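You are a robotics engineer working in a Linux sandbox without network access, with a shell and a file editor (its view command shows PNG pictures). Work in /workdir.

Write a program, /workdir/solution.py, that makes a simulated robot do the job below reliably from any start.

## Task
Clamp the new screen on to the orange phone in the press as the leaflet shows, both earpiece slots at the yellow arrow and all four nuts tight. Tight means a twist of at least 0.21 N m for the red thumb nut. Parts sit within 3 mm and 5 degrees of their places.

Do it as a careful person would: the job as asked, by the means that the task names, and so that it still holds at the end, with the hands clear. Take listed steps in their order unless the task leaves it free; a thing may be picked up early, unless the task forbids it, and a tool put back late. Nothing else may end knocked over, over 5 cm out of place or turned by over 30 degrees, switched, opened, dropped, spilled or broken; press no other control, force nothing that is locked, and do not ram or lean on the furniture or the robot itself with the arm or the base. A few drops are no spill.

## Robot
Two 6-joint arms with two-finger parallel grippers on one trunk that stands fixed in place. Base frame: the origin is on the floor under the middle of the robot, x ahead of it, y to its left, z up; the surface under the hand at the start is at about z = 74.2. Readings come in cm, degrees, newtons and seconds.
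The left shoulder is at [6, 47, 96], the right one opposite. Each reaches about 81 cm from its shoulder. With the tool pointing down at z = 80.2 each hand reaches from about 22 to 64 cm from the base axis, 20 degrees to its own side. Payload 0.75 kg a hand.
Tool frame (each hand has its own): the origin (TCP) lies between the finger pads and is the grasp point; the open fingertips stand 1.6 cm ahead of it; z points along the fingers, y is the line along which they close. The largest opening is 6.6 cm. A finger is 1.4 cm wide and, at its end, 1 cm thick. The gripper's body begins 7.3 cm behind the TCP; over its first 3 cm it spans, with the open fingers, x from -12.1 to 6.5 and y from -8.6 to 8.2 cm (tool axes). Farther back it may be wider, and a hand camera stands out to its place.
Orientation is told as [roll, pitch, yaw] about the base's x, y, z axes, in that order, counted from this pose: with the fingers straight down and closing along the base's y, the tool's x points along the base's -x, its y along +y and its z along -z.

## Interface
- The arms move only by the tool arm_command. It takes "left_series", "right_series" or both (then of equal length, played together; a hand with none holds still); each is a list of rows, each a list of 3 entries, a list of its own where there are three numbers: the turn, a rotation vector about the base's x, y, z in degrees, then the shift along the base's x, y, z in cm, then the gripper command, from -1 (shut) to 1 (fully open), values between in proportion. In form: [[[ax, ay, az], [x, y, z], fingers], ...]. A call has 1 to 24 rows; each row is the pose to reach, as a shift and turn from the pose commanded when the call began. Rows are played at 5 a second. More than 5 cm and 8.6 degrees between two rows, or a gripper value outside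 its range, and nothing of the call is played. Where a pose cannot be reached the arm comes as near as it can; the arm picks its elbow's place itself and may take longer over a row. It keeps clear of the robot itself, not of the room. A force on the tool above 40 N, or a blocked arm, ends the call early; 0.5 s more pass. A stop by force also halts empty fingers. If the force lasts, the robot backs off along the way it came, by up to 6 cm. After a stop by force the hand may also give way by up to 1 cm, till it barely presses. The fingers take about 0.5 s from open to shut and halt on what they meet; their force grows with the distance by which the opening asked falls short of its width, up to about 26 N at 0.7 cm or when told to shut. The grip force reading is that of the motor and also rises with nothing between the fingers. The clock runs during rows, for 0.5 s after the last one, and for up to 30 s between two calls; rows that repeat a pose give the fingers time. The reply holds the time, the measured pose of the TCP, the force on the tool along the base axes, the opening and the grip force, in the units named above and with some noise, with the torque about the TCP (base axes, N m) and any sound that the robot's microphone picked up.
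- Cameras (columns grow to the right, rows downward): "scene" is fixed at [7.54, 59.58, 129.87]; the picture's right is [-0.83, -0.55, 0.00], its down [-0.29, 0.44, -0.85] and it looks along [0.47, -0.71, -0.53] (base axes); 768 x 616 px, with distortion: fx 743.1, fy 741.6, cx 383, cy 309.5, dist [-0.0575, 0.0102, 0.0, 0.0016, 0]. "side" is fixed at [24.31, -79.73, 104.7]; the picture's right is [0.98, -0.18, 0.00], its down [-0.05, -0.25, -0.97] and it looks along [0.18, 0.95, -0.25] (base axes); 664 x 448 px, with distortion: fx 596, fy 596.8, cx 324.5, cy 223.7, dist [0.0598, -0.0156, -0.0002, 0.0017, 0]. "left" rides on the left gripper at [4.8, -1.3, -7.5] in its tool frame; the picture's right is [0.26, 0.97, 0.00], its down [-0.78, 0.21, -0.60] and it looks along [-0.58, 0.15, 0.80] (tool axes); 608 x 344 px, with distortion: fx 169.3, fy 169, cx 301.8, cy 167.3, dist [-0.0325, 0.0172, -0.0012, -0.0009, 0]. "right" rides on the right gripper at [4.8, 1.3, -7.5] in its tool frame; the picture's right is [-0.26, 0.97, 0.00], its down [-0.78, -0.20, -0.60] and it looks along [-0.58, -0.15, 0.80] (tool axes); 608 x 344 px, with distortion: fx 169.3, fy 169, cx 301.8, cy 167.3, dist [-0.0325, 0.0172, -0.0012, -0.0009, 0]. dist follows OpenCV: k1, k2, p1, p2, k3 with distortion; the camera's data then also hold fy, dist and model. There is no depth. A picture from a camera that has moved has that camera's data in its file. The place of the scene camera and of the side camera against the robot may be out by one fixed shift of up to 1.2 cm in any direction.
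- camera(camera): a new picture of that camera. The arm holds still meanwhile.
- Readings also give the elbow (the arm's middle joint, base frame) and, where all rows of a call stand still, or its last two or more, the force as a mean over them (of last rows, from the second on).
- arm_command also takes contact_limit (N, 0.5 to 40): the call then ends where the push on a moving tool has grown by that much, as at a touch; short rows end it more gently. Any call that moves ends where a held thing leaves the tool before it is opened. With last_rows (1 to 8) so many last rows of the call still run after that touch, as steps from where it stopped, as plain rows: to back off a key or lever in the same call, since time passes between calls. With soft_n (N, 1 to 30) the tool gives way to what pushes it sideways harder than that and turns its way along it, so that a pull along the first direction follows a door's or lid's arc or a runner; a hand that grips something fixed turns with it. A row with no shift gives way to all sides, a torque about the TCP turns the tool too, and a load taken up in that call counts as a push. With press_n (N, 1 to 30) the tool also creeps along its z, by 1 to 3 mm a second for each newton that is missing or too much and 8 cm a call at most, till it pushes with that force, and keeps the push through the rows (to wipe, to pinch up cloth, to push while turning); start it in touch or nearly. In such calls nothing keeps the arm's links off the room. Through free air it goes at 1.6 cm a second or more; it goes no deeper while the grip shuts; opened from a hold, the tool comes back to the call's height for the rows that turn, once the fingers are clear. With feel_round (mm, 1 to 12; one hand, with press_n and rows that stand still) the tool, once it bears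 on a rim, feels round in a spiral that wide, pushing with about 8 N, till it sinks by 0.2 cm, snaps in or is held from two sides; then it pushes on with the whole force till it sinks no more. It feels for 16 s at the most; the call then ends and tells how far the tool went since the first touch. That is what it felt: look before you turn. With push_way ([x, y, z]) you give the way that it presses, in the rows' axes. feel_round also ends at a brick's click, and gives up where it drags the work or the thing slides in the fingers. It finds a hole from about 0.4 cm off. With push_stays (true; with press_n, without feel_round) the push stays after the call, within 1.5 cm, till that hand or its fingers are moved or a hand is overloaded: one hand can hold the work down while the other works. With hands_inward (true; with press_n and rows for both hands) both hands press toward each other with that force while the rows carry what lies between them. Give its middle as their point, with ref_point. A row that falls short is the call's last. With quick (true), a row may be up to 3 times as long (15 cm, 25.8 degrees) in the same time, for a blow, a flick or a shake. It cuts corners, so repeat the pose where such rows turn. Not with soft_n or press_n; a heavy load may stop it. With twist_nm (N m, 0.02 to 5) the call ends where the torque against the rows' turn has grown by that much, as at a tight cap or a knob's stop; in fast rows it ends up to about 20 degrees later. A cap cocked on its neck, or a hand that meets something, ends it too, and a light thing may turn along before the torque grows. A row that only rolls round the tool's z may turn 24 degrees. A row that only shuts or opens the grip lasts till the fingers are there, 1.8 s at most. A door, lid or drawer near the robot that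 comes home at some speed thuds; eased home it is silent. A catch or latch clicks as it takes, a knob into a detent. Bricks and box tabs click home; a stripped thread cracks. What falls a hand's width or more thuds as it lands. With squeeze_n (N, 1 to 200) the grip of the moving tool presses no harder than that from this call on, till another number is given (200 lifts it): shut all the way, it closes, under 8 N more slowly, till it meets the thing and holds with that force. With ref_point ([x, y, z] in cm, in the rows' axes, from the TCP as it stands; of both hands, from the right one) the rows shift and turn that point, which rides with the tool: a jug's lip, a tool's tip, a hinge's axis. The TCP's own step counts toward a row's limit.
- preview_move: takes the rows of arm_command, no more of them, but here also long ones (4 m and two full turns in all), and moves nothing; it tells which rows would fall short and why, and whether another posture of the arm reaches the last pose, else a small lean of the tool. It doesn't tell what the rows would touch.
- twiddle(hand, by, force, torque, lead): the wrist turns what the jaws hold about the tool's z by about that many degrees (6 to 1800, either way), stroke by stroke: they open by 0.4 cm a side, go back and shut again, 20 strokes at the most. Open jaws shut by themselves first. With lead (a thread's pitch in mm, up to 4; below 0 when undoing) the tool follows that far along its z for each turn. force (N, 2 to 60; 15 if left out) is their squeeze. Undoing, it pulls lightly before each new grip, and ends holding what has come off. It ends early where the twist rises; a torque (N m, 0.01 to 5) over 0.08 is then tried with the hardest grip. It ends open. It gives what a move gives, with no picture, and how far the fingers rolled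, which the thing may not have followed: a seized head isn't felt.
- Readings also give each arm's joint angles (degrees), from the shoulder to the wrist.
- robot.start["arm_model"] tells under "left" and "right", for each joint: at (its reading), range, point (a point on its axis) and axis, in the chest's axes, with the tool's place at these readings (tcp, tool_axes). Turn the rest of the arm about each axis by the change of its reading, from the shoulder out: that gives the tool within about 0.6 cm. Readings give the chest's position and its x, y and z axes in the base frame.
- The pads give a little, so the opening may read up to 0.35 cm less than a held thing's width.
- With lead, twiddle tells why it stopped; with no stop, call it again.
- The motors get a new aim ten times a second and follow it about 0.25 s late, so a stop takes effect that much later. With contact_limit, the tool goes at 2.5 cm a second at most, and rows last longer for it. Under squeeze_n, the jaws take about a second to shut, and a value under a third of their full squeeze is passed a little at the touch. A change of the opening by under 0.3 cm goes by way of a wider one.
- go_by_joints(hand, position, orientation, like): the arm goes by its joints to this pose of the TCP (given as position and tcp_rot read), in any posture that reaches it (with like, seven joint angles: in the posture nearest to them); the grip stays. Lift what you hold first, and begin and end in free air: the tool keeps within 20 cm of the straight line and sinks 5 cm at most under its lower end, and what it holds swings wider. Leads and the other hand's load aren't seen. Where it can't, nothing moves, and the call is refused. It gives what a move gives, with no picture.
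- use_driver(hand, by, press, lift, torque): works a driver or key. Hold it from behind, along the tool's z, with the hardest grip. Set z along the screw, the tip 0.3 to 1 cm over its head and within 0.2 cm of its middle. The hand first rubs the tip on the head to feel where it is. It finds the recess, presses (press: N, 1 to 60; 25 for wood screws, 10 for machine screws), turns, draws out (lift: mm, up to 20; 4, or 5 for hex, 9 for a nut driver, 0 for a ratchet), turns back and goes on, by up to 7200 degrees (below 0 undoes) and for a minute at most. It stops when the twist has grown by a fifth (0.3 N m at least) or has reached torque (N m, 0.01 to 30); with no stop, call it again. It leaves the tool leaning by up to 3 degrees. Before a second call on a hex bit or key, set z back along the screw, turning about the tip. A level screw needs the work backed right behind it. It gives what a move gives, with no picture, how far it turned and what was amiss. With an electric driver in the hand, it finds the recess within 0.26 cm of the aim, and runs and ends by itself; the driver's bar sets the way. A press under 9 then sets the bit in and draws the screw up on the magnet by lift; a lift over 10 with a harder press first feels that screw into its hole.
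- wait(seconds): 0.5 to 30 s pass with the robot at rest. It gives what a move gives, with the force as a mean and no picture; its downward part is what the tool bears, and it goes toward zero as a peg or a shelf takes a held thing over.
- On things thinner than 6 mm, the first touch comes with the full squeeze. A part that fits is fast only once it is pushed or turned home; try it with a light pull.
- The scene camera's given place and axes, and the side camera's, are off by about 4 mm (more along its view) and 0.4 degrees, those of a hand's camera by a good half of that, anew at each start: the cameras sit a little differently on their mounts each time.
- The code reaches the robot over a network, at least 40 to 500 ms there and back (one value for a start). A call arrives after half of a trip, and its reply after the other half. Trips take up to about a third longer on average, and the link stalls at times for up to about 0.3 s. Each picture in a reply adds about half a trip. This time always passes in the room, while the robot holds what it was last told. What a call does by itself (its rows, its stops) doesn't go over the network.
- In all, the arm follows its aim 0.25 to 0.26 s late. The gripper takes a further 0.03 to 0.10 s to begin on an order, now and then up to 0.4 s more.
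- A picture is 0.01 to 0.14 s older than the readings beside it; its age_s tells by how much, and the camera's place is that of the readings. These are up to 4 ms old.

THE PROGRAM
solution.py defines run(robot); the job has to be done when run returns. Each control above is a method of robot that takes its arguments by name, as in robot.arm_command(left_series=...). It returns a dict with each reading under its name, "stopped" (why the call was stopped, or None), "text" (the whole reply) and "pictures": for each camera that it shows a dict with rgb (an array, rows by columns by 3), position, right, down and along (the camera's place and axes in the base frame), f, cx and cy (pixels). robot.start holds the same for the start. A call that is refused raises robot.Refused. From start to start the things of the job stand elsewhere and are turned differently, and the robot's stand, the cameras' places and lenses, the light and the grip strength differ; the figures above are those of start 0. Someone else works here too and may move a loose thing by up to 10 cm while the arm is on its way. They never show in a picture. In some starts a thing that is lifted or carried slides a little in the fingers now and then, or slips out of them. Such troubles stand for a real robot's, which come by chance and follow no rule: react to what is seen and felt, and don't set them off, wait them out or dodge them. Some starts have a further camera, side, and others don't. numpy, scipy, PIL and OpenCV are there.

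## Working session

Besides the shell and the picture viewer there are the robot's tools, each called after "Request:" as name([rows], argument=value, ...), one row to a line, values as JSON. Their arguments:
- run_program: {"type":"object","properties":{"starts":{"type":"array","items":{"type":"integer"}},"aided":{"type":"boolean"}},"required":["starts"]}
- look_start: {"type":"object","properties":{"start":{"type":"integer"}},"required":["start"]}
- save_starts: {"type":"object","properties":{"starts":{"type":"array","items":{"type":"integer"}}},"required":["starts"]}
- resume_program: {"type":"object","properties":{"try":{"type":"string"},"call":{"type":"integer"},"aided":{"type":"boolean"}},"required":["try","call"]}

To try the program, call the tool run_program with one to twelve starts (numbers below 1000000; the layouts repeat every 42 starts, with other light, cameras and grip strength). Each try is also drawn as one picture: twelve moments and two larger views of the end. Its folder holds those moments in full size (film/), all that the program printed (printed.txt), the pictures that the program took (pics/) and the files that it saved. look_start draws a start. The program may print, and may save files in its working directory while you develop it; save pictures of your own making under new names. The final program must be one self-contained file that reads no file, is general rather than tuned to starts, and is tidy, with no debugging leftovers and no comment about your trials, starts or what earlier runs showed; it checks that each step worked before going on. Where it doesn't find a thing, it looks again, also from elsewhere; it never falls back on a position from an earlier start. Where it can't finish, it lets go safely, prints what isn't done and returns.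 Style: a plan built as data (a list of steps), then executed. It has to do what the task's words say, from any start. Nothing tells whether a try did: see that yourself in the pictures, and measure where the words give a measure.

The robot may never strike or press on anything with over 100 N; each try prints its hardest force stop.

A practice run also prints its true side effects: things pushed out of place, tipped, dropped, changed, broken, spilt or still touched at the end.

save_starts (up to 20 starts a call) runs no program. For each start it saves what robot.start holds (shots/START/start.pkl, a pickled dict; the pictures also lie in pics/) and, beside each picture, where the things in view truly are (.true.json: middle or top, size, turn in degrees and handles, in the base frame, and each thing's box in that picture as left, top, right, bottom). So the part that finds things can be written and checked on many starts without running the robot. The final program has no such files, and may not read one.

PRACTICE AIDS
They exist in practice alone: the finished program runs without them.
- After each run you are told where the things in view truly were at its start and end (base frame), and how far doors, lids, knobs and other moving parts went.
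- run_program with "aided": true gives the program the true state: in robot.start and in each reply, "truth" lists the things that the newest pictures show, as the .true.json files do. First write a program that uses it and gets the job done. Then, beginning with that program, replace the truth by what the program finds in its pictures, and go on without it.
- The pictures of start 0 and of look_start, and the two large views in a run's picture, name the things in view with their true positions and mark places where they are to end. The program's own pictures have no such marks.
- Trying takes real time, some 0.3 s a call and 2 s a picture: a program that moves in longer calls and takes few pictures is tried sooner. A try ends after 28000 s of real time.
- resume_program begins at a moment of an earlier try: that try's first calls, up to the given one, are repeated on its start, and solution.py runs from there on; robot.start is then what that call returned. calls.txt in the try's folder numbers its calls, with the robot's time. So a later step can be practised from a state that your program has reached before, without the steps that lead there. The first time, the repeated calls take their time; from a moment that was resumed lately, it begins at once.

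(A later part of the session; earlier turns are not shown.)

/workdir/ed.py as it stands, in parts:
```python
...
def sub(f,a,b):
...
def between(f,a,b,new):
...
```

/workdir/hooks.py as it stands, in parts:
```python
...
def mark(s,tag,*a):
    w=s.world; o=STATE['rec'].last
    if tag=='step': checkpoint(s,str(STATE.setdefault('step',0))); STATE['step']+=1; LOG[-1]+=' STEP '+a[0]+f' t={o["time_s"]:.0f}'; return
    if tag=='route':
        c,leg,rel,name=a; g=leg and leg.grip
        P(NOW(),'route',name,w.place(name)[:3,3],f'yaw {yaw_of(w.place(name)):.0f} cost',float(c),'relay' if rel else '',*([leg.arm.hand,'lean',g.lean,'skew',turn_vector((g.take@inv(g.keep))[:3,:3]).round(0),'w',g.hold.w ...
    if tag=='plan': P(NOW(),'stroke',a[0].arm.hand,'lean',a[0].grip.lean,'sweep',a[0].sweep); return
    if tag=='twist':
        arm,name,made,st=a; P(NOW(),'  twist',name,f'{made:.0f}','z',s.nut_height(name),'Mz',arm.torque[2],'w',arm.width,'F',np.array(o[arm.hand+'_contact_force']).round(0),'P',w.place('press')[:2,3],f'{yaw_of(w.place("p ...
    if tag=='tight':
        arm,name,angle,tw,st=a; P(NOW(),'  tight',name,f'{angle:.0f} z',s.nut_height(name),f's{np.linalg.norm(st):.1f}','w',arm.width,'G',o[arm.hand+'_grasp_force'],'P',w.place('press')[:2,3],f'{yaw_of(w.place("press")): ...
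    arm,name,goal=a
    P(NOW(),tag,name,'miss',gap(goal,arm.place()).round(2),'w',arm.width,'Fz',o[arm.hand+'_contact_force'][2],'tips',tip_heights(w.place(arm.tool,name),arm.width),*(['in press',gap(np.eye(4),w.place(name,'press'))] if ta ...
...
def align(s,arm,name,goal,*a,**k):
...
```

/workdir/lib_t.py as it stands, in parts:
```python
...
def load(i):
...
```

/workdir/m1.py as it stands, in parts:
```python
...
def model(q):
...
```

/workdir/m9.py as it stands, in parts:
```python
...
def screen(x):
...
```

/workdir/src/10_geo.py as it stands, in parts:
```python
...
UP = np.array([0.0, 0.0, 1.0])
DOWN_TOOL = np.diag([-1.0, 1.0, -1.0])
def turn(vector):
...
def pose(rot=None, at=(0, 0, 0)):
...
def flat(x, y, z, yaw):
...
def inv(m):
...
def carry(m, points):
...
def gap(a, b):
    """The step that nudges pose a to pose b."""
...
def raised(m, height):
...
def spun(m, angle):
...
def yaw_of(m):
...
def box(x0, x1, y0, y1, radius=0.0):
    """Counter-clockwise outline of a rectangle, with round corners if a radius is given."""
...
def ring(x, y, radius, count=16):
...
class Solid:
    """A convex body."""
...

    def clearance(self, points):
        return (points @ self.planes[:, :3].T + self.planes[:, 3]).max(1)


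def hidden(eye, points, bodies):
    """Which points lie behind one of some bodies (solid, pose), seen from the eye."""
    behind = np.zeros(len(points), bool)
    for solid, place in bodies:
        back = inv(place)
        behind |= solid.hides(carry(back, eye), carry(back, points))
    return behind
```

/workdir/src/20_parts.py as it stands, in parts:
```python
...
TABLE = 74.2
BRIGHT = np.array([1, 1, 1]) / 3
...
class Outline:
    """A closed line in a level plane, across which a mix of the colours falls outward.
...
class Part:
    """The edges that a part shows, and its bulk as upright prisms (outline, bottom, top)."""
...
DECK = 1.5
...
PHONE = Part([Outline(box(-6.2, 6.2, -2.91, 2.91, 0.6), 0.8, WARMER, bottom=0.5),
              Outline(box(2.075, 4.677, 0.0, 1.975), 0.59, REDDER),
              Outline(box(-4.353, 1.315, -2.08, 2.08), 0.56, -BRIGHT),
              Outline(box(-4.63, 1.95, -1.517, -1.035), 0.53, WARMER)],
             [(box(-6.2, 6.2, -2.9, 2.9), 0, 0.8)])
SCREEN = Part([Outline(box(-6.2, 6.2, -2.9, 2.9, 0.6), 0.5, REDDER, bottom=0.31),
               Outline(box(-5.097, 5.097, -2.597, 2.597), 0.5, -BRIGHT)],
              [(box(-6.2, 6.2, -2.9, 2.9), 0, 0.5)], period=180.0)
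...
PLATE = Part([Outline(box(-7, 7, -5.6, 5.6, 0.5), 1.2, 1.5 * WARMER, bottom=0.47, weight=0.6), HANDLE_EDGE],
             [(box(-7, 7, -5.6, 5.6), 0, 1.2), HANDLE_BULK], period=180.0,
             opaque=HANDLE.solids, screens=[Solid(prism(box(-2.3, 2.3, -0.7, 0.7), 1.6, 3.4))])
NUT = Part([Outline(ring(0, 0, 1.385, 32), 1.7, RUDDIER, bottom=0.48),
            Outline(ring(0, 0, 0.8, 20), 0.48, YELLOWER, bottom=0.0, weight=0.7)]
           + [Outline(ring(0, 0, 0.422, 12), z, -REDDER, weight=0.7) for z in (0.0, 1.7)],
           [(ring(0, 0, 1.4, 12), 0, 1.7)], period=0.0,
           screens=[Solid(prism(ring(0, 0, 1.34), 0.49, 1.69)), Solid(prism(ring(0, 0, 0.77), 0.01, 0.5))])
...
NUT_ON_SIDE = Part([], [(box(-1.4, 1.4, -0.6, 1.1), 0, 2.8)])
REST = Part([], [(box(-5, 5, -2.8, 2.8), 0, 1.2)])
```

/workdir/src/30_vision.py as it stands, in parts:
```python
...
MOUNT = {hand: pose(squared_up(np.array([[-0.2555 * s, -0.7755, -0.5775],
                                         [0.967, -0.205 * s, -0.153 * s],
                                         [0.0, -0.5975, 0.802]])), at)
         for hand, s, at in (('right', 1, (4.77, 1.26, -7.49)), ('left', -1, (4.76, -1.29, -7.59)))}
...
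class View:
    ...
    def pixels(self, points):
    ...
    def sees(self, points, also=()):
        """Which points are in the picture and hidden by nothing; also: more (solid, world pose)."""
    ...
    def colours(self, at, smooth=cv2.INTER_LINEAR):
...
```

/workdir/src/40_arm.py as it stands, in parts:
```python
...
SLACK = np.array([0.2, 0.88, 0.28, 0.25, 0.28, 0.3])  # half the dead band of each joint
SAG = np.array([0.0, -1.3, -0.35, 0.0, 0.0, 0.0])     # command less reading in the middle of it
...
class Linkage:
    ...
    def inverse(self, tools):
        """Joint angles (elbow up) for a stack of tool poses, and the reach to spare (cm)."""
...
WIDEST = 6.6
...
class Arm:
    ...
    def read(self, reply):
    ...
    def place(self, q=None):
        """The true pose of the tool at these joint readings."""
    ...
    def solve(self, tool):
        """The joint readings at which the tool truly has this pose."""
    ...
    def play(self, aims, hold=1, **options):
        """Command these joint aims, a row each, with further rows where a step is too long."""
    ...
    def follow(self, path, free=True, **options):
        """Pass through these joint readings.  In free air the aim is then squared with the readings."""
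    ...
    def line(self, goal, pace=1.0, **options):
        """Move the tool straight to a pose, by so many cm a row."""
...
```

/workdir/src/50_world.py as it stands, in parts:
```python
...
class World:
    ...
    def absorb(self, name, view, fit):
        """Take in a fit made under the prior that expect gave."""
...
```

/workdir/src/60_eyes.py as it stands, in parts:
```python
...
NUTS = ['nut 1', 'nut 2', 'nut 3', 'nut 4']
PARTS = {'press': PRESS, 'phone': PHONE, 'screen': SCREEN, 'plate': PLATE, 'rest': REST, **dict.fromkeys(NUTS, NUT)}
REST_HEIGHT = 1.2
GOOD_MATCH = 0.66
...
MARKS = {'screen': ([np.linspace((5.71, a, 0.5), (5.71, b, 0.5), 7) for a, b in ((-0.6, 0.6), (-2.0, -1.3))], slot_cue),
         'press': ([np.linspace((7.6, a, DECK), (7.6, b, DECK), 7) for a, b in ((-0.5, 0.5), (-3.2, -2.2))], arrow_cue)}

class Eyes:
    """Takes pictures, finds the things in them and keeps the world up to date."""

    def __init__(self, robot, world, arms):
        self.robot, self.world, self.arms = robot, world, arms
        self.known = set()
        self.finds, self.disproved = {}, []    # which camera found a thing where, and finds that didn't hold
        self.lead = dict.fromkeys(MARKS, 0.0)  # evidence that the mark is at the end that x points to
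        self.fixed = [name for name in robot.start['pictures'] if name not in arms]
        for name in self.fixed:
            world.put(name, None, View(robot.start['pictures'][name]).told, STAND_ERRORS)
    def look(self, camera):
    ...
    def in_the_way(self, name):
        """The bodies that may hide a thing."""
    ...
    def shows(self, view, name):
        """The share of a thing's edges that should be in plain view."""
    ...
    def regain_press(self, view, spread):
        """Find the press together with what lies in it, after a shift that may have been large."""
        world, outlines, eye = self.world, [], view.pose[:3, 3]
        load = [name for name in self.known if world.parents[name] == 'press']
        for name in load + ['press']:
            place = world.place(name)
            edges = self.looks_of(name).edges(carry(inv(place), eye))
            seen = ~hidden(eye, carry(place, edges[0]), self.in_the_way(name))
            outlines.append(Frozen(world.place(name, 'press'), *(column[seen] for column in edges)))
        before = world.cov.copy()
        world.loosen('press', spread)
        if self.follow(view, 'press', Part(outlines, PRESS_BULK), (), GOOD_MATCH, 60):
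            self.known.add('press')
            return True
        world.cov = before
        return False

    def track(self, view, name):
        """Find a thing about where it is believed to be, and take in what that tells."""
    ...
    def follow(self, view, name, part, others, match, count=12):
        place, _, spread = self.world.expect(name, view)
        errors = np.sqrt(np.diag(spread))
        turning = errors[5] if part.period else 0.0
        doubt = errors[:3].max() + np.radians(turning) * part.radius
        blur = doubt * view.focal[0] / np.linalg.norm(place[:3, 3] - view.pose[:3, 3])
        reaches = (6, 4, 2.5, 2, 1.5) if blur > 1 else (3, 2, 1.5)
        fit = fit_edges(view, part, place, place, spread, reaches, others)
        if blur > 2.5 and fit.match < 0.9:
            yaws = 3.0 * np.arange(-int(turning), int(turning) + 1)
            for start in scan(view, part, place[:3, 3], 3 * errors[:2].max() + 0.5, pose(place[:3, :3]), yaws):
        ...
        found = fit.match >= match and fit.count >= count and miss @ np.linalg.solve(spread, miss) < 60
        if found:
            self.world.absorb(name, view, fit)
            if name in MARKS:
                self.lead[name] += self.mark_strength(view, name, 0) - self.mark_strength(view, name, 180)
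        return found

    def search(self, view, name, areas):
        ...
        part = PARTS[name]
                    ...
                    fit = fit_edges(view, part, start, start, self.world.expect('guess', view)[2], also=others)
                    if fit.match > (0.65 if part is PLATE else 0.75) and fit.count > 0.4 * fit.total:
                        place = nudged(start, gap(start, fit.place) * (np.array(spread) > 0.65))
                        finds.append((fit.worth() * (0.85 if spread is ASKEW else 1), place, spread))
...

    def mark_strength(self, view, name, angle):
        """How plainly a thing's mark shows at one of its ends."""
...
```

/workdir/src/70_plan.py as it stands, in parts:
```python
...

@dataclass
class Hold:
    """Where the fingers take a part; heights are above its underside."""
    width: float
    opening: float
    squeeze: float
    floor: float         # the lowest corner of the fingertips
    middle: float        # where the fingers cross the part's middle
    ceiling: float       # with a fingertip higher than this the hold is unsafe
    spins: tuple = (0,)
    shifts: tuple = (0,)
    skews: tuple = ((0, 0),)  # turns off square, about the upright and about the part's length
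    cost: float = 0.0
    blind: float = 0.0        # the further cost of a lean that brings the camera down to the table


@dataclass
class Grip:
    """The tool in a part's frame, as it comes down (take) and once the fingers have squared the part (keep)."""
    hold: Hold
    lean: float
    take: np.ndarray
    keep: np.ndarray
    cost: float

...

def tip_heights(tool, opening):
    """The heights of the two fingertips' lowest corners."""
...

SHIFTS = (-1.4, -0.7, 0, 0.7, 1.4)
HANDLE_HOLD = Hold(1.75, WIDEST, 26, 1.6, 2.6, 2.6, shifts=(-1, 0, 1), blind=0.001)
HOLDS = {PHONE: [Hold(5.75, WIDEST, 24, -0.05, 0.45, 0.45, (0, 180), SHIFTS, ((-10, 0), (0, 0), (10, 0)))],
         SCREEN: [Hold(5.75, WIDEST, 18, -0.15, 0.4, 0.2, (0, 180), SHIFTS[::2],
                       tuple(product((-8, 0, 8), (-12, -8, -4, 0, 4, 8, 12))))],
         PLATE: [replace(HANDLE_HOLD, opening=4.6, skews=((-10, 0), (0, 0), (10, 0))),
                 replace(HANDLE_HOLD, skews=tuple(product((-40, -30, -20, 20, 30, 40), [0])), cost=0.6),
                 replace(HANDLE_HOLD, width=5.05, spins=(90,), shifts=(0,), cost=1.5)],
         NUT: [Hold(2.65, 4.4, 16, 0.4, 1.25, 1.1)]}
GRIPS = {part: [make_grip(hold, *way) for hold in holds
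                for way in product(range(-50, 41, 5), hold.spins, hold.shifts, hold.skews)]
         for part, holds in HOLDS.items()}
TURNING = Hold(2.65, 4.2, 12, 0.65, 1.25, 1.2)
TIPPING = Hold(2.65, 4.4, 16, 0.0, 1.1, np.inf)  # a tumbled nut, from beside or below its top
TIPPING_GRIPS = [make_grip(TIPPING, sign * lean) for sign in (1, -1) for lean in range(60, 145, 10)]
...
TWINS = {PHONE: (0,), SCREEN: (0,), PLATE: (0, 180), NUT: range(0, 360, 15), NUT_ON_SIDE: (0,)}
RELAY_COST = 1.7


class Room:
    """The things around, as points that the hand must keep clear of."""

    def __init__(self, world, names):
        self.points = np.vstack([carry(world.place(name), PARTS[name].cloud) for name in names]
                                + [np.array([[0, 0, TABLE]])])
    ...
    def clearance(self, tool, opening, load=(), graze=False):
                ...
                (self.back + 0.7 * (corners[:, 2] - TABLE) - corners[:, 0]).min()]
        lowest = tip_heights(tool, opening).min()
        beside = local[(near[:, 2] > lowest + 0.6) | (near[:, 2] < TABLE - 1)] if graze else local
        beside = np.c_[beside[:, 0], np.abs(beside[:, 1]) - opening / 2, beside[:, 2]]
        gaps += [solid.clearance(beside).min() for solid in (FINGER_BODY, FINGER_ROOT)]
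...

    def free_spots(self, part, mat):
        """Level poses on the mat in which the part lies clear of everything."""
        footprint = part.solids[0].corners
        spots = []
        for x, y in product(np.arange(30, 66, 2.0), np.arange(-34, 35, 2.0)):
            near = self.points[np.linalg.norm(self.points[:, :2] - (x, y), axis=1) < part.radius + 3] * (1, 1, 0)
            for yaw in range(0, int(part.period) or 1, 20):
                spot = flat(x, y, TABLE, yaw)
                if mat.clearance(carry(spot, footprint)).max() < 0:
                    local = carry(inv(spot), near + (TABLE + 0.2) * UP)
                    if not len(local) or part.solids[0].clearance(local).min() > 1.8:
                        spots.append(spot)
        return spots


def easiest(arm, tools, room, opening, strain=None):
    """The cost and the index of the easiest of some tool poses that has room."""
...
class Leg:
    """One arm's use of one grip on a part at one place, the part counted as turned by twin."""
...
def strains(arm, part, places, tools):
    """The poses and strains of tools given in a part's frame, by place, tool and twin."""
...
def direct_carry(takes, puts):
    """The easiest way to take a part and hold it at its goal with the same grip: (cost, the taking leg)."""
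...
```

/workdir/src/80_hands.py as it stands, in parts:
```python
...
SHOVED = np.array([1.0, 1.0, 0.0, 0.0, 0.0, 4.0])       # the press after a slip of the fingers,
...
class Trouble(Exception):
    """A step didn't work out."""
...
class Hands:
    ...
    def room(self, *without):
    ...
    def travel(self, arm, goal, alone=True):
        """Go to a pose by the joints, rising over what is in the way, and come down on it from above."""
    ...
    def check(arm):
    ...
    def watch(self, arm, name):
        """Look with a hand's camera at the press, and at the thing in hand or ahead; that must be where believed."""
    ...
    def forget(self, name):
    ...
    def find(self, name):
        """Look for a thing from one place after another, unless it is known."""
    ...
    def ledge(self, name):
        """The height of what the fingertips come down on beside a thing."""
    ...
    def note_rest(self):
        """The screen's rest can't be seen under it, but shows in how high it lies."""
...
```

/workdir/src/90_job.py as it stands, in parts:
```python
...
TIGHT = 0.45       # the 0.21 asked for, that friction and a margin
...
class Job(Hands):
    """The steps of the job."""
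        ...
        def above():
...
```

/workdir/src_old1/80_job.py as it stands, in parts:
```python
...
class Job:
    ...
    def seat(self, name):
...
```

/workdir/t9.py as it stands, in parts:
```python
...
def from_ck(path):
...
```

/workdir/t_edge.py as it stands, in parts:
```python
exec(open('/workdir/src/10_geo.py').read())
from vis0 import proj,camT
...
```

```bash
cd /workdir && cat t9.py ed.py lib_t.py; cat t4.py | head -50; grep -h "skew \[[^]]*[48]\.\]\|skew \[ *-\?[48]\." -A6 runs/02[5-8]*/log.txt | grep "route screen\|lifted\|down" | cut -c1-190 | head; ls shots | wc -l
```

```text
from load import *
import copy,json
def from_ck(path):
    d=pickle.load(open(path,'rb'))
    class R: pass
    r=R(); r.start=d['start']; job=Job(r); w=job.world
    w.values,w.parents,w.slots,w.cov=d['values'],d['parents'],d['slots'],d['cov']; job.eyes.known,job.eyes.lead=d['known'],d['lead']
    job.seated={n:min(list(SEATS.values())+STUD_SEATS,key=lambda s:np.abs(s.place-p).sum()) for n,p in d['seated'].items()}; job.mat=Solid(d['mat'])
    for h,a in job.arms.items(): a.__dict__.update(d['arms'][h])
    return job
if __name__=='__main__':
    job=from_ck('runs/024_start2/ck_end.pkl'); w=job.world
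    for n in NUTS: print(n,w.place(n,'press')[:3,3].round(2),w.place(n,'press')[:3,2].round(2))
    room=job.room('nut 1'); start=w.place('nut 1'); arm=job.arms['right']
    for g in TIPPING_GRIPS:
        P_,S=strains(arm,NUT,[start],[g.take]); P_=P_[0,0];S=S[0,0]
        k=np.argmin(S+8*np.abs(P_[:,2,1])); print(g.lean,S[k].round(2),P_[k,:3,2].round(2),P_[k,2,1].round(2),round(room.clearance(P_[k],4.4,graze=True),2),round(room.clearance(P_[k],3.4,graze=True),2))
    import cv2
    j=json.load(open('runs/024_start2/pics/578_right.json')); j['rgb']=cv2.imread('runs/024_start2/pics/578_right.png')[...,::-1].copy()
    cv2.imwrite('v.png',cv2.resize(j['rgb'][...,::-1],None,fx=2,fy=2))
import os
def _p(f): return '/workdir/'+f if os.path.exists('/workdir/'+f) else '/workdir/src/'+f
def sub(f,a,b):
    f=_p(f); s=open(f).read(); assert s.count(a)==1,(f,a,s.count(a)); open(f,'w').write(s.replace(a,b))
def between(f,a,b,new):
    f=_p(f); s=open(f).read(); assert s.count(a)==1,(f,a,s.count(a)); i=s.index(a); j=s.index(b,i) if b else len(s); open(f,'w').write(s[:i]+new+s[j:])
import pickle,json
def load(i):
    s=pickle.load(open(f'/workdir/shots/{i}/start.pkl','rb'))
    th={}
    for c in s['pictures']:
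        for t in json.load(open(f'/workdir/shots/{i}/pics/000_{c}.true.json'))['things']:
            k=(t['name'],tuple(t.get('centre',t.get('top',[]))))
            if k not in th: th[k]=t
    return s,list(th.values())
from load import *
from lib_t import load
import sys,time
TN={'press':'screen press','phone':'orange phone','screen':'new phone screen','plate':'clear press plate'}
class R: pass
def setup(i):
    s,T=load(i); r=R(); r.start=s; job=Job(r); w=job.world
    for n,tn in TN.items():
        t=[t for t in T if t['name']==tn][0]; w.put(n,None,flat(*t['centre'][:2],t['foot_top_z'][0],t['yaw']),LYING)
    for n,t in zip(NUTS,[t for t in T if t['name']=='red thumb nut']): w.put(n,None,flat(*t['centre'][:2],TABLE,0),LYING)
    w.put('rest',None,raised(w.place('screen'),-1.2),LYING); job.eyes.known=set(PARTS)
    x,y,_=job.room().points[:-1].T; job.mat=Solid(prism(box(x.min(),x.max(),y.min(),y.max()),TABLE-1,TABLE+9))
    return job
def desc(leg,place): 
    g=leg.grip; q=leg.arm.solve(spun(place,leg.twin)@g.take)
    return f'{leg.arm.hand[0]}{g.lean}'+(f's{yaw_of(g.take@inv(g.keep)):.0f}' if abs(yaw_of(g.take@inv(g.keep)))>1 else '')+('E' if g.hold.spins==(90,) else '')+(f'/{abs(np.degrees(np.arcsin(g.take[2,1]))):.0f}' if abs(g.take[2,1])>.01 else '')+(f'e{q[2]:.0f}' if q[2]<40 else '')
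if __name__=='__main__':
  for i in (range(int(sys.argv[1]),42,2) if len(sys.argv)==2 else map(int,sys.argv[1:])):
    job=setup(i); w=job.world; out=f'{i:2d}'; t0=time.time(); A=list(job.arms.values())
    def route(names,seat):
        c,leg,rel,n=min((job.route(n,seat) for n in names),key=lambda r:r[0])
        return n,('XXXX' if c==np.inf else f'{desc(leg,w.place(n))} {c:.1f}'+'>'*rel)
    for n in('phone','screen','plate'):
        out+=' |'+route([n],SEATS[n])[1]; w.put(n,'press',SEATS[n].place,LYING)
    left=list(NUTS); out+=' ||'
    for s in STUD_SEATS:
        n,d=route(left,s); left.remove(n); w.put(n,'press',raised(s.place,-.6),LYING)
        s=plan_stroke(A,w.place(n),job.room(n)); out+=f' {d} [{s.arm.hand[0]}{s.grip.lean}/{s.sweep:.0f}]'
    print(out,f'{time.time()-t0:.0f}s',flush=True)
#143 t=282 route screen [57.17 20.66 74.25] yaw 100 cost inf  left lean -50 skew [-12.  1. -8.] w 5.75
#145 t=287 route screen [57.17 20.66 74.25] yaw 100 cost inf  left lean -50 skew [-12.  1. -8.] w 5.75
#147 t=291 route screen [57.17 20.66 74.25] yaw 100 cost inf  left lean -50 skew [-12.  1. -8.] w 5.75
#149 t=295 route screen [57.17 20.66 74.25] yaw 100 cost inf  left lean -50 skew [-12.  1. -8.] w 5.75
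#151 t=300 route screen [57.17 20.66 74.25] yaw 100 cost inf  left lean -50 skew [-12.  1. -8.] w 5.75
#43 t=92 route screen [60.63 20.28 75.42] yaw 68 cost 2.39  left lean 5 skew [-4. 0. -0.] w 5.75
#52 t=105 down screen miss [-0.26 0.04 -0.11 0.1  0.45 -0.06] w 6.61 Fz 3.10 tips [-0.62 -0.21] z 1.22 tilt 0.0
#55 t=109 lifted screen miss [ 0.01 -0.1 -0.36 -0.05 0.47 -0.08] w 5.69 Fz -7.40 tips [-0.84 -0.48] z 2.75 tilt 0.8
#44 t=95 route screen [63.61 17.32 75.43] yaw 64 cost inf  left lean -50 skew [-12.  1. -8.] w 5.75
#46 t=99 route screen [63.61 17.32 75.43] yaw 64 cost inf  left lean -50 skew [-12.  1. -8.] w 5.75
46
```

```bash
cd /workdir && cp -r src src_old3 && cat > e.py <<'EOF'
from ed import *
# ---- geometry: heights under points
sub('10_geo.py','''    def clearance(self, points):
        return (points @ self.planes[:, :3].T + self.planes[:, 3]).max(1)
''','''    def clearance(self, points):
        return (points @ self.planes[:, :3].T + self.planes[:, 3]).max(1)

    def top(self, place, points):
        """The height of the body's top over or under each point, with the body at a place; 0 beside it."""
        normals = self.planes[:, :3] @ place[:3, :3].T
        rise = np.where(np.abs(normals[:, 2]) < 1e-6, 1e-6, normals[:, 2])
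        heights = (normals @ place[:3, 3] - self.planes[:, 3] - points[..., :2] @ normals[:, :2].T) / rise
        top = heights[..., rise > 0].min(-1)
        return np.where(top > heights[..., rise < 0].max(-1), top, 0.0)
''')
sub('20_parts.py','REST = Part([], [(box(-5, 5, -2.8, 2.8), 0, 1.2)])','REST = Part([], [(box(-5, 5, -2.5, 2.5), 0, 1.2)])')
# ---- tint
sub('60_eyes.py','''

class Eyes:''','''
# Points of a part, and the test that most of them must pass: by its edges alone, the phone may pass for the screen.
TINTS = {SCREEN: (Outline(box(-5.95, 5.95, -2.75, 2.75), 0.5, BRIGHT).points, lambda r, g, b: r < 1.6 * b + 10),
         NUT: (np.c_[ring(0, 0, 0.95), np.full(16, 1.2)], lambda r, g, b: r > 1.4 * g)}


def tinted(view, part, place, others):
    """Whether a part has its proper colour, as far as it shows."""
    if part not in TINTS:
        return True
    points, test = carry(place, TINTS[part][0]), TINTS[part][1]
    passed = test(*view.colours(view.pixels(points[None]))[0].T)[view.sees(points, others)]
    return 2 * passed.sum() >= len(passed)


class Eyes:''')
sub('60_eyes.py','''        if found:
            self.world.absorb(name, view, fit)
            if name in MARKS:
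                self.lead[name] += self.mark_strength(view, name, 0) - self.mark_strength(view, name, 180)
        return found
''','''        if not (found and tinted(view, part, fit.place, others)):
            return False
        self.world.absorb(name, view, fit)
        if name in MARKS:
            self.lead[name] += self.mark_strength(view, name, 0) - self.mark_strength(view, name, 180)
        return True
''')
sub('60_eyes.py','''                    if fit.match > (0.65 if part is PLATE else 0.75) and fit.count > 0.4 * fit.total:
''','''                    plain = fit.match > (0.65 if part is PLATE else 0.75) and fit.count > 0.4 * fit.total
                    if plain and tinted(view, part, fit.place, others):
''')
sub('60_eyes.py','''        load = [name for name in self.known if world.parents[name] == 'press']
        for name in load + ['press']:''','''        load = {name for name in self.known if world.parents[name] == 'press'}
        for name in sorted(load - {'phone', 'screen'} if 'plate' in load else load) + ['press']:''')
sub('60_eyes.py','(), GOOD_MATCH, 60)','(), 0.6, 60)')
EOF
python e.py; cat > t14.py <<'EOF'
from t9 import *
import glob,cv2,load as LD
G=Job.__init__.__globals__
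def pics(run): return sorted((f for f in glob.glob(f'runs/{run}/pics/*.json') if 'true' not in f and '/000_' not in f),key=lambda f:int(f.split('/')[-1].split('_')[0]))
def feed(job,run,n):
    f=pics(run)[n-1]; j=json.load(open(f)); j['rgb']=cv2.imread(f[:-4]+'png')[...,::-1].copy(); cam=f[:-5].split('_')[-1]
    job.eyes.robot.camera=lambda camera:{'pictures':{cam:j}}
    call=int(f.split('/')[-1].split('_')[0]); L=pickle.load(open(f'runs/{run}/log.pkl','rb'))
    if cam in job.arms: job.arms[cam].width=next(o[cam+'_width'] for _,_,o in L[:call][::-1] if cam+'_width' in o)
    return job.eyes.look(cam)
def share(view,part,place,others):
    points,test=carry(place,TINTS[part][0]),TINTS[part][1]
    p=test(*view.colours(view.pixels(points[None]))[0].T)[view.sees(points,others)]; return f'{p.mean():.2f}/{len(p)}'
if __name__=='__main__':
    job=from_ck('runs/028_start1/ck_3.pkl'); v=feed(job,'028_start1',50); print('phone as screen',share(v,SCREEN,job.world.place('screen'),[]))
    for run in('028_start4','028_start6','028_start7','027_start8','027_start29','027_start47'):
        n=[int(f.split('m_')[-1][:3]) for f in sorted(glob.glob(f'runs/{run}/m_*_left.jpg'))]
        job=from_ck(f'runs/{run}/ck_2.pkl'); v=feed(job,run,n[0]); a=share(v,SCREEN,raised(job.world.place('phone'),.3),[])
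        job=from_ck(f'runs/{run}/ck_3.pkl'); v=feed(job,run,n[1]); b=share(v,SCREEN,job.world.place('screen'),[])
        job=from_ck(f'runs/{run}/ck_1.pkl'); out=[]
        for k in (1,2,3,4,5,6,7):
            v=feed(job,run,k)
            for name in ['screen']+NUTS:
                if job.eyes.shows(v,name)>.5:
                    t=G['tinted']; G['tinted']=lambda *a:True; ok=job.eyes.track(v,name); G['tinted']=t
                    if ok: out.append((name[0],share(v,PARTS[name],job.world.place(name),job.eyes.in_the_way(name))))
        print(run,'phone',a,'seated screen',b,'worst',min(o for o in out if o[0]=='s'),min(o for o in out if o[0]=='n'))
    for k in (88,89,90):
        job=from_ck('runs/028_start6/ck_6.pkl'); v=feed(job,'028_start6',k); F=G['fit_edges']; best=[]
        G['fit_edges']=lambda *a,**kw:(best.append(F(*a,**kw)),best[-1])[1]
        print(k,v.camera,job.eyes.regain_press(v,4*SHOVED),[(round(f.match,2),f.count) for f in best]); G['fit_edges']=F
EOF
python t14.py
```

```text
phone as screen 0.50/103
028_start4 phone 0.05/114 seated screen 1.00/62 worst ('s', '1.00/105') ('n', '1.00/10')
028_start6 phone 0.00/114 seated screen 1.00/114 worst ('s', '1.00/114') ('n', '1.00/12')
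028_start7 phone 0.00/114 seated screen 1.00/114 worst ('s', '1.00/101') ('n', '1.00/16')
027_start8 phone 0.00/114 seated screen 1.00/61 worst ('s', '1.00/114') ('n', '1.00/10')
027_start29 phone 0.00/114 seated screen 1.00/114 worst ('s', '1.00/114') ('n', '1.00/15')
027_start47 phone 0.05/113 seated screen 1.00/60 worst ('s', '1.00/114') ('n', '1.00/11')
88 right True [(np.float64(0.9), 181)]
89 right True [(np.float64(0.92), 220)]
90 scene True [(np.float64(0.84), 396), (np.float64(0.84), 396), (np.float64(0.84), 395), (np.float64(0.84), 396)]
```

```bash
cd /workdir && cat > e.py <<'EOF'
from ed import *
sub('60_eyes.py','(), 0.6, 60)','(), GOOD_MATCH, 60)')
sub('60_eyes.py','return 2 * passed.sum() >= len(passed)','return passed.sum() >= 0.8 * len(passed)')
between('70_plan.py','@dataclass\nclass Grip:','def tip_heights','''@dataclass
class Grip:
    """The tool in a part's frame, as it comes down (take) and once the fingers have squared the part (keep)."""
    hold: Hold
    lean: float
    take: np.ndarray
    keep: np.ndarray
    cost: float = 0.0
    cant: float = 0.0


def make_grip(hold, lean, spin=0, shift=0, skew=0, cant=0):
    """A grip in which the tool leans about its closing line."""
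    rot = turn([0, 0, spin]) @ turn([0, lean, 0]) @ DOWN_TOOL
    beyond = (hold.middle - hold.floor - 0.7 * abs(rot[2, 0])) / -rot[2, 2] if abs(lean) < 55 else 0.4
    pivot = pose(turn([cant, 0, 0]), hold.middle * UP)
    keep = pivot @ pose(rot, np.array([shift, 0, 0]) + (beyond - 1.6) * rot[:, 2])
    keep = raised(keep, min(0.0, hold.ceiling - 0.15 - tip_heights(keep, hold.width).max()))
    cost = (hold.cost + (min(abs(lean), 50) / 25) ** 2 + (0.25 + hold.blind * lean ** 2) * (lean < 0)
            + 0.3 * shift ** 2 + abs(cant) / 3.5 + abs(skew) * 0.15 / (hold.opening - hold.width) ** 0.8)
    return Grip(hold, lean, flat(0, 0, 0, skew) @ keep, keep, cost, cant)


''')
sub('70_plan.py','''    skews: tuple = ((0, 0),)  # turns off square, about the upright and about the part's length
    cost: float = 0.0
    blind: float = 0.0        # the further cost of a lean that brings the camera down to the table
''','''    skews: tuple = (0,)  # turns off square about the upright, which the fingers take back,
    cants: tuple = (0,)  # and about the part's length, which they don't
    cost: float = 0.0
    blind: float = 0.0   # the further cost of a lean that brings the camera down to the table
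''')
between('70_plan.py','SHIFTS = (','TURNING = ','''HANDLE_HOLD = Hold(1.75, WIDEST, 26, 1.6, 2.6, 2.6, shifts=(-1, 0, 1), blind=0.001)
HOLDS = {PHONE: [Hold(5.75, WIDEST, 24, -0.05, 0.45, 0.45, (0, 180), (-2.8, -1.4, -0.7, 0, 0.7, 1.4, 2.8), (-10, 0, 10))],
         SCREEN: [Hold(5.75, WIDEST, 18, -0.15, 0.4, 0.2, (0, 180), (-1.4, 0, 1.4), (-8, 0, 8), (-8, -4, 0, 4, 8)),
                  Hold(5.75, WIDEST, 18, -0.15, 0.4, 0.2, (0, 180), (-3.8, -2.6, 2.6, 3.8))],
         PLATE: [replace(HANDLE_HOLD, opening=4.6, skews=(-10, 0, 10)),
                 replace(HANDLE_HOLD, skews=(-40, -30, -20, 20, 30, 40), cost=0.6),
                 replace(HANDLE_HOLD, width=5.05, spins=(90,), shifts=(0,), cost=1.5)],
         NUT: [Hold(2.65, 4.4, 16, 0.4, 1.25, 1.1)]}
GRIPS = {part: [make_grip(hold, *way) for hold in holds
                for way in product(range(-50, 41, 5), hold.spins, hold.shifts, hold.skews, hold.cants)]
         for part, holds in HOLDS.items()}
''')
sub('70_plan.py','''RELAY_COST = 1.7
''','''RELAY_COST = 1.7
MOST_DROP = 0.75  # how far above its seat a thing may be let go
''')
sub('70_plan.py','''    """The things around, as points that the hand must keep clear of."""

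    def __init__(self, world, names):
''','''    """The things around, that the hand must keep clear of."""

    def __init__(self, world, names):
        self.bodies = [(solid, world.place(name)) for name in names for solid in PARTS[name].solids]
''')
sub('70_plan.py','''        lowest = tip_heights(tool, opening).min()
        beside = local[(near[:, 2] > lowest + 0.6) | (near[:, 2] < TABLE - 1)] if graze else local
''','''        tips = tip_heights(tool, opening)
        lowest = tips.min()
        beside = local[(near[:, 2] > np.where(local[:, 1] > 0, *tips) + 0.6) | (near[:, 2] < TABLE - 1)] if graze else local
''')
sub('70_plan.py','''    def free_spots(self, part, mat):
        """Level poses on the mat in which the part lies clear of everything."""
        footprint = part.solids[0].corners
        spots = []
        for x, y in product(np.arange(30, 66, 2.0), np.arange(-34, 35, 2.0)):
            near = self.points[np.linalg.norm(self.points[:, :2] - (x, y), axis=1) < part.radius + 3] * (1, 1, 0)
            for yaw in range(0, int(part.period) or 1, 20):
                spot = flat(x, y, TABLE, yaw)
                if mat.clearance(carry(spot, footprint)).max() < 0:
                    local = carry(inv(spot), near + (TABLE + 0.2) * UP)
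                    if not len(local) or part.solids[0].clearance(local).min() > 1.8:
                        spots.append(spot)
        return spots
''','''    def floor(self, points):
        """The height of the highest thing over or under each point."""
        return np.max([np.full(points.shape[:-1], TABLE)] + [solid.top(place, points) for solid, place in self.bodies], 0)

    def resting(self, tools, hold):
        """Tool poses raised as far as it takes for the fingers' ends to close over what is under them."""
        soles = [(x, side * y, 1.6) for x in (-0.7, 0, 0.7) for side in (1, -1)
                 for y in (hold.width / 2 - 0.2, hold.opening / 2, hold.opening / 2 + 1)]
        points = soles @ np.swapaxes(tools[..., :3, :3], -1, -2) + tools[..., None, :3, 3]
        tools = tools.copy()
        tools[..., 2, 3] += np.maximum((self.floor(points) - points[..., 2]).max(-1), 0)
        return tools

    def spare(self, part, spot):
        """How far a part at a level pose is from everything, seen from above."""
        near = self.points[np.linalg.norm(self.points[:, :2] - spot[:2, 3], axis=1) < part.radius + 3]
        return part.solids[0].clearance(carry(inv(spot), near) * (1, 1, 0) + 0.2 * UP).min(initial=3.0, where=True) \\
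            if False else np.min(Solid.clearance(part.outskirts, carry(inv(spot), near) * (1, 1, 0)), initial=3.0)
''')
EOF
echo skip
```

```text
skip
```

```bash
cd /workdir && python - <<'EOF'
s=open('e.py').read()
i=s.index("    def spare(self")
s=s[:i]+'''    def is_free(self, part, spot, mat):
        """Whether a part at a level pose lies on the mat, with room for the fingers all round."""
        if mat.clearance(carry(spot, part.solids[0].corners)).max() > 0:
            return False
        near = self.points[np.linalg.norm(self.points[:, :2] - spot[:2, 3], axis=1) < part.radius + 3]
        return (part.solids[0].clearance(carry(inv(spot), near) * (1, 1, 0) + 0.2 * UP) > 1.8).all()

    def free_spots(self, part, mat):
        places = product(np.arange(30, 66, 2.0), np.arange(-34, 35, 2.0), range(0, int(part.period) or 1, 20))
        spots = (flat(x, y, TABLE, yaw) for x, y, yaw in places)
        return [spot for spot in spots if self.is_free(part, spot, mat)]

    def bars(self, part, place):
        """Whether anything stands up through a flat part at a place."""
        local = carry(inv(place), self.points)
        return (part.solids[0].clearance(local[local[:, 2] > 0.3] * (1, 1, 0) + 0.2 * UP) < 0).any()
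\'\'\')
'''
s+=r'''
between('70_plan.py','def resting(tool, opening, ledge):','def direct_carry',"""def over_ledge(tool, opening, ledge):
    \"\"\"The pose raised as far as it takes to keep the fingertips from going below a ledge.\"\"\"
    return raised(tool, max(0.0, ledge - tip_heights(tool, opening).min()))


def ways_to_take(arms, part, place, room, grips):
    twins = np.array([flat(0, 0, 0, angle) for angle in TWINS[part]])
    found = []
    for hold, alike in groupby(grips, lambda grip: grip.hold):
        alike = list(alike)
        poses = room.resting(place @ twins @ np.array([grip.take for grip in alike])[:, None], hold)
        fits = tip_heights(inv(place) @ poses, hold.width).max(-1) < hold.ceiling
        unlevel = 8 * (part is NUT) * np.abs(poses[..., 2, 1])
        for arm in arms:
            strain = np.where(fits, arm.strain(poses) + unlevel, np.inf)
            for grip, tools, each in zip(alike, poses, strain):
                cost, k = easiest(tools, each, room, hold.opening)
                found.append(Leg(cost + grip.cost, arm, grip, TWINS[part][k]))
    return found


def seating(arm, part, seat, press, keep, width, room):
    \"\"\"The cost of bringing a part to its seat with the tool at keep in its frame, and the twin to use.\"\"\"
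    place = press @ seat.place
    drop = TABLE + seat.ledge - tip_heights(place @ keep, width).min()
    if drop > MOST_DROP:
        return np.inf, 0
    tools = np.array([raised(spun(place, angle) @ keep, max(drop, 0.0)) for angle in TWINS[part]])
    across, down, ahead = (np.linalg.inv(tools @ MOUNT[arm.hand]) @ raised(press, DECK)[:, 3])[:, :3].T
    looking_away = (np.abs(across) > 1.7 * ahead) | (np.abs(down) > 1.3 * ahead)
    cost, k = easiest(tools, arm.strain(tools) + 2.5 * looking_away, room, width + 0.8)
    return cost, TWINS[part][k]


def ways_to_put(arms, part, seat, press, room):
    found, known = [], {}
    for arm, grip in product(arms, GRIPS[part]):
        key = arm, grip.keep.tobytes()
        if key not in known:
            known[key] = seating(arm, part, seat, press, grip.keep, grip.hold.width, room)
        found.append(Leg(known[key][0] + grip.cost, arm, grip, known[key][1]))
    return found


""")
between('70_plan.py','def easiest(arm, tools, room, opening, strain=None):','    for k in np.argsort(strain):',"""def easiest(tools, strain, room, opening):
    \"\"\"The cost and the index of the easiest of some tool poses that has room.\"\"\"
""")
between('70_plan.py','def direct_carry','def shortlist',"""def direct_carry(takes, puts):
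    \"\"\"The easiest way to take a part and hold it at its goal with the same grip: (cost, the taking leg).\"\"\"
    further = {(put.arm, id(put.grip)): put.cost - put.grip.cost for put in puts}
    return min(((take.cost + further[take.arm, id(take.grip)], take) for take in takes), key=lambda way: way[0])


""")
between('70_plan.py','def strains(arm','def over_ledge','')
between('70_plan.py','    sides = []\n','    detours = ',"""    twins = np.array([flat(0, 0, 0, angle) for angle in TWINS[part]])
    sides = []
    for legs in (shortlist(takes), shortlist(put for put in puts if not put.grip.cant)):
        if not legs or not spots:
            return np.inf, None, None
        poses = [np.array(spots)[:, None] @ twins @ leg.grip.keep for leg in legs]
        sides.append((legs, poses, np.array([leg.cost + leg.arm.strain(tools) for leg, tools in zip(legs, poses)])))

    def easiest_at(k, legs, poses, costs):
        ways = [(*easiest(poses[j][k], costs[j, k], room, legs[j].grip.hold.opening), legs[j])
                for j in np.argsort(costs[:, k].min(1))[:4]]
        return min(ways, key=lambda way: way[0])

""")
sub('70_plan.py','sides[0][2].min(0) + sides[1][2].min(0)','sides[0][2].min((0, 2)) + sides[1][2].min((0, 2))')
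sub('70_plan.py','(first, leg, twin), (second, _, _)','(first, twin, leg), (second, _, _)')
sub('70_plan.py',"""    return carry(tool, [[(x, y, 1.6) for x in (0.7, -0.7)] for y in (opening / 2, -opening / 2)])[..., 2].min(1)
""","""    across, along, ahead, height = np.moveaxis(tool[..., 2, :, None], -2, 0)
    return height + 1.6 * ahead - 0.7 * np.abs(across) + along * (opening / 2, -opening / 2)
""")
sub('70_plan.py','# The turns of a part that make no difference.',"""DRAGS = {part: [make_grip(Hold(4.6, 4.6, 0, top, top, np.inf), lean, spin)  # the fingertips on a flat part's top
                for lean, spin in product(range(-30, 41, 10), (90, 270))] for part, top in ((PHONE, 0.55), (SCREEN, 0.5))}
# The turns of a part that make no difference.""")
sub('70_plan.py','@dataclass\nclass Stroke:',"""def plan_drag(arms, part, place, room, mat, perched):
    \"\"\"How to slide a flat part to where it is easy to take: (arm, grip, its motions on the way), or None.

    One that is perched on its rest stays on it.\"\"\"
    grips = [grip for grip in GRIPS.get(part) if not grip.cant]
    takes, costs = np.array([grip.take for grip in grips]), [grip.cost for grip in grips]
    centre, slides = place[:3, 3], []
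    for length, heading, angle in product([1.5] if perched else [2, 4, 6, 9], range(0, 360, 30), (-22, 0, 22)):
        shift = length * turn([0, 0, heading])[:, 0]
        motions = np.array([flat(*centre + share * shift, share * angle) @ pose(at=-centre)
                            for share in np.linspace(0, 1, int(length) + 6)])
        end = motions[-1] @ place
        end = end if perched else flat(*end[:2, 3], TABLE, yaw_of(end))
        if (perched or room.is_free(part, end, mat)) and not any(room.bars(part, m @ place) for m in motions[2:]):
            ease = min((arm.strain(end @ takes) + costs).min() for arm in arms)
            slides.append((ease + 0.3 * length + abs(angle) / 20, motions))
    for _, motions in sorted((slide for slide in slides if slide[0] < np.inf), key=lambda slide: slide[0]):
        ways = [(arm.strain(motions @ place @ grip.take).max() + grip.cost, arm, grip)
                for arm, grip in product(arms, DRAGS[part])]
        for _, arm, grip in sorted((way for way in ways if way[0] < np.inf), key=lambda way: way[0]):
            if all(room.clearance(tool, grip.hold.opening, graze=True) > 0.3 for tool in motions @ place @ grip.take):
                return arm, grip, motions
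    return None


@dataclass
class Stroke:""")
sub('70_plan.py','GRIPS.get(part)','GRIPS[part]')
sub('10_geo.py','import chain, product','import chain, groupby, product')
sub('40_arm.py','q, spare = self.link.inverse(np.asarray(tools))','q, spare = self.link.inverse(tools.reshape(-1, 4, 4))')
sub('40_arm.py','(spare > -0.5), strain, np.inf)','(spare > -0.5), strain, np.inf).reshape(tools.shape[:-2])')
sub('40_arm.py',"""        self.torque = np.array(reply[self.hand + '_moment'])
""","""        self.push, self.twist = reply[self.hand + '_contact_force'][2], reply[self.hand + '_moment'][2]
""")
sub('90_job.py','stroke.arm.torque[2] > TIGHT','stroke.arm.twist > TIGHT')
sub('90_job.py','twists.append(arm.torque[2])','twists.append(arm.twist)')
# ---- hands
between('80_hands.py','    def ledge(self, name):','    def note_rest','')
sub('80_hands.py',"""        def goal(lift=0.0):
            return raised(resting(self.world.place(name) @ grip.take, hold.opening, self.ledge(name)), lift)
""","""        def goal(lift=0.0):
            return raised(self.room(name).resting(self.world.place(name) @ grip.take, hold), lift)
""")
sub('80_hands.py',"""            arm.line(goal(), pace=0.5, free=False)
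            self.watch(arm, name)
""","""            arm.line(goal(), pace=0.5, free=False)
            arm.square(arm.push < 6)
            self.watch(arm, name)
""")
sub('80_hands.py',"""        if np.linalg.norm(gap(goal(), arm.place())[:3]) > 0.6:
""","""        too_high = tip_heights(self.world.place(arm.tool, name), hold.width).max() > hold.ceiling + 0.1
        if too_high or np.linalg.norm(gap(goal(), arm.place())[:3]) > 0.6:
""")
between('80_hands.py','        twins = [spun(seat.place, angle) for angle in TWINS[part]]','        for _ in range(5):',"""
        def easiest_twin():
            keep = self.world.place(arm.tool, name)
            cost, twin = seating(arm, part, seat, self.world.place('press'), keep, arm.width, self.room(name))
            if cost == np.inf:
                raise Trouble(f'the {name} cannot be seated as it is held')
            return spun(seat.place, twin)

        def goal(lift=0.0):
            tool = self.world.place('press') @ place @ self.world.place(arm.tool, name)
            return over_ledge(raised(tool, lift), arm.width, TABLE + seat.ledge + 0.3 * (lift > 0))

        place = easiest_twin()
        self.travel(arm, goal(seat.hover + 2.0))
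        self.check_hold(arm)
        if arm.strain(goal()) == np.inf:
            raise Trouble(f'the {name} cannot be seated as it is held')
        if not self.press_seen:
            if self.eyes.shows(self.view, 'press') > 0.12:
                self.forget('press')
            raise Trouble('the press is not to be seen in its place')
""")
sub('80_hands.py',"""        part = PARTS[name]

        def easiest_twin():
            keep = self.world.place(arm.tool, name)
            cost, twin = seating(arm, part, seat, self.world.place('press'), keep, arm.width, self.room(name))
            if cost == np.inf:
                raise Trouble(f'the {name} cannot be seated as it is held')
            return spun(seat.place, twin)
""","""        part, keep = PARTS[name], self.world.place(arm.tool, name)
        cost, twin = seating(arm, part, seat, self.world.place('press'), keep, arm.width, self.room(name))
        if cost == np.inf:
            raise Trouble(f'the {name} cannot be seated as it is held')
""")
sub('80_hands.py',"        place = easiest_twin()\n","")
sub('80_hands.py',"@ place @ self.world.place(arm.tool, name)","@ spun(seat.place, twin) @ self.world.place(arm.tool, name)")
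sub('80_hands.py',"nexts = ways_to_put(arms, part, self.world.place('press') @ seat.place, room)","nexts = ways_to_put(arms, part, seat, self.world.place('press'), room)")
sub('80_hands.py',"Grip(arm.hold, 0, lie @ keep, lie @ keep, 0.0)","Grip(arm.hold, 0, lie @ keep, lie @ keep)")
sub('80_hands.py',"tool = resting(spot @ lie @ keep, arm.width, TABLE)","tool = over_ledge(spot @ lie @ keep, arm.width + 2, TABLE)")
sub('80_hands.py',"tool = resting(spot @ lie @ self.world.place(arm.tool, name), arm.width, TABLE)","tool = over_ledge(spot @ lie @ self.world.place(arm.tool, name), arm.width + 2, TABLE)")
sub('80_hands.py',"    def check_hold(self, arm):","""    def drag(self, name, seat):
        \"\"\"Slide a flat thing by its top to where the fingers can get round it.\"\"\"
        self.note_rest()
        place = self.world.place(name)
        perched = 'rest' in self.eyes.known and np.linalg.norm(self.world.place(name, 'rest')[:3, 3] - REST_HEIGHT * UP) < 1
        plan = PARTS[name] in DRAGS and plan_drag(self.arms.values(), PARTS[name], place, self.room(name), self.mat, perched)
        if not plan:
            raise Trouble(f'the {name} is out of reach')
        arm, grip, motions = plan

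        def goal(lift=1.5):
            return raised(self.world.place(name) @ grip.take, lift)

        arm.opening = grip.hold.opening
        self.travel(arm, goal(4))
        self.watch(arm, name)
        self.align(arm, name, goal, [(0, 0, 1.6)], 0.3, arm.line)
        arm.line(goal(-0.4), pace=0.4, free=False)
        self.check(arm)
        self.mark('touch', arm, name, goal(0))
        self.handled[name] = seat
        offset = pose(at=self.world.place(name)[:3, 3] - place[:3, 3])
        arm.follow([arm.solve(offset @ motion @ inv(offset) @ goal(-0.4)) for motion in motions[1:]], free=False)
        self.mark('dragged', arm, name, motions[-1] @ goal(0))
        self.world.values[name] = offset @ motions[-1] @ inv(offset) @ self.world.place(name)
        self.forget(name)
        self.check(arm)
        self.rise(arm, 2)
        self.find(name)

    def check_hold(self, arm):""")
sub('40_arm.py',"""        self.play(aims, **options)
        if free and not self.stopped:
            reckoned = np.clip(self.aim - SAG - self.q, -SLACK, SLACK)
            self.aim = self.q + SAG + np.where(np.abs(run) > 0.7, slack, reckoned)
""","""        self.play(aims, **options)
        if free and not self.stopped:
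            reckoned = np.clip(self.aim - SAG - self.q, -SLACK, SLACK)
            self.aim = self.q + SAG + np.where(np.abs(run) > 0.7, slack, reckoned)

    def square(self, free):
        \"\"\"In free air, take what the aim lies beyond the dead bands for an error of the model.\"\"\"
        if free and not self.stopped:
            self.aim = self.q + SAG + np.clip(self.aim - SAG - self.q, -SLACK, SLACK)
""")
# ---- job
between('90_job.py','        arms, ledge = ','        routes = [',"""        arms = self.arms.values()
        takes = ways_to_take(arms, part, start, room, GRIPS[part])
        puts = ways_to_put(arms, part, seat, self.world.place('press'), room)
""")
sub('90_job.py','room, ledge, TIPPING_GRIPS','room, TIPPING_GRIPS')
sub('90_job.py',"""        for _ in range(4):
            cost, leg""","""        for _ in range(5):
            cost, leg""")
sub('90_job.py',"""                raise Trouble(f'the {name} is out of reach')
""","""                self.drag(name, seat)
                continue
""")
'''
open('e.py','w').write(s)
EOF
python e.py && sed -i 's/arm\.torque\[2\]/arm.twist/g' hooks.py x_check.py && (python t4.py 1 > o1.txt 2>&1 & python t4.py 0 > o2.txt 2>&1; wait; sort -n o1.txt o2.txt | cut -c1-150)
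```

```text
                                                      ~~~~^^^^^^^^^^^^^^^^^^^^^^^^^^^^^^^^^^^^
                                                      ~~~~^^^^^^^^^^^^^^^^^^^^^^^^^^^^^^^^^^^^
                                           ~~~~~~~~~~~~~~~~~^~~~~~~~~~~~~~~~~~~~~~~~~~~~~~~~~~~~
                                           ~~~~~~~~~~~~~~~~~^~~~~~~~~~~~~~~~~~~~~~~~~~~~~~~~~~~~
                    ~~~~~~~~~^^^^^^^^^^^^^^^^^^^^^^^^^^^^^^^^^^^^^^^^^^^^^^^^^
                    ~~~~~~~~~^^^^^^^^^^^^^^^^^^^^^^^^^^^^^^^^^^^^^^^^^^^^^^^^^
    + 0.3 * shift ** 2 + abs(cant) / 3.5 + abs(skew) * 0.15 / (hold.opening - hold.width) ** 0.8)
    + 0.3 * shift ** 2 + abs(cant) / 3.5 + abs(skew) * 0.15 / (hold.opening - hold.width) ** 0.8)
    DRAGS = {part: [make_grip(Hold(4.6, 4.6, 0, top, top, np.inf), lean, spin)  # the fingertips on a flat part's top
    DRAGS = {part: [make_grip(Hold(4.6, 4.6, 0, top, top, np.inf), lean, spin)  # the fingertips on a flat part's top
    for _f in sorted(glob.glob('/workdir/src/*.py')): exec(compile(open(_f).read(),_f,'exec'))
    for _f in sorted(glob.glob('/workdir/src/*.py')): exec(compile(open(_f).read(),_f,'exec'))
    from load import *
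    from load import *
  File "/workdir/load.py", line 2, in <module>
  File "/workdir/load.py", line 2, in <module>
  File "/workdir/src/70_plan.py", line 41, in make_grip
  File "/workdir/src/70_plan.py", line 41, in make_grip
  File "/workdir/src/70_plan.py", line 65, in <module>
  File "/workdir/src/70_plan.py", line 65, in <module>
  File "/workdir/t4.py", line 1, in <module>
  File "/workdir/t4.py", line 1, in <module>
Traceback (most recent call last):
Traceback (most recent call last):
ZeroDivisionError: float division by zero
ZeroDivisionError: float division by zero
```

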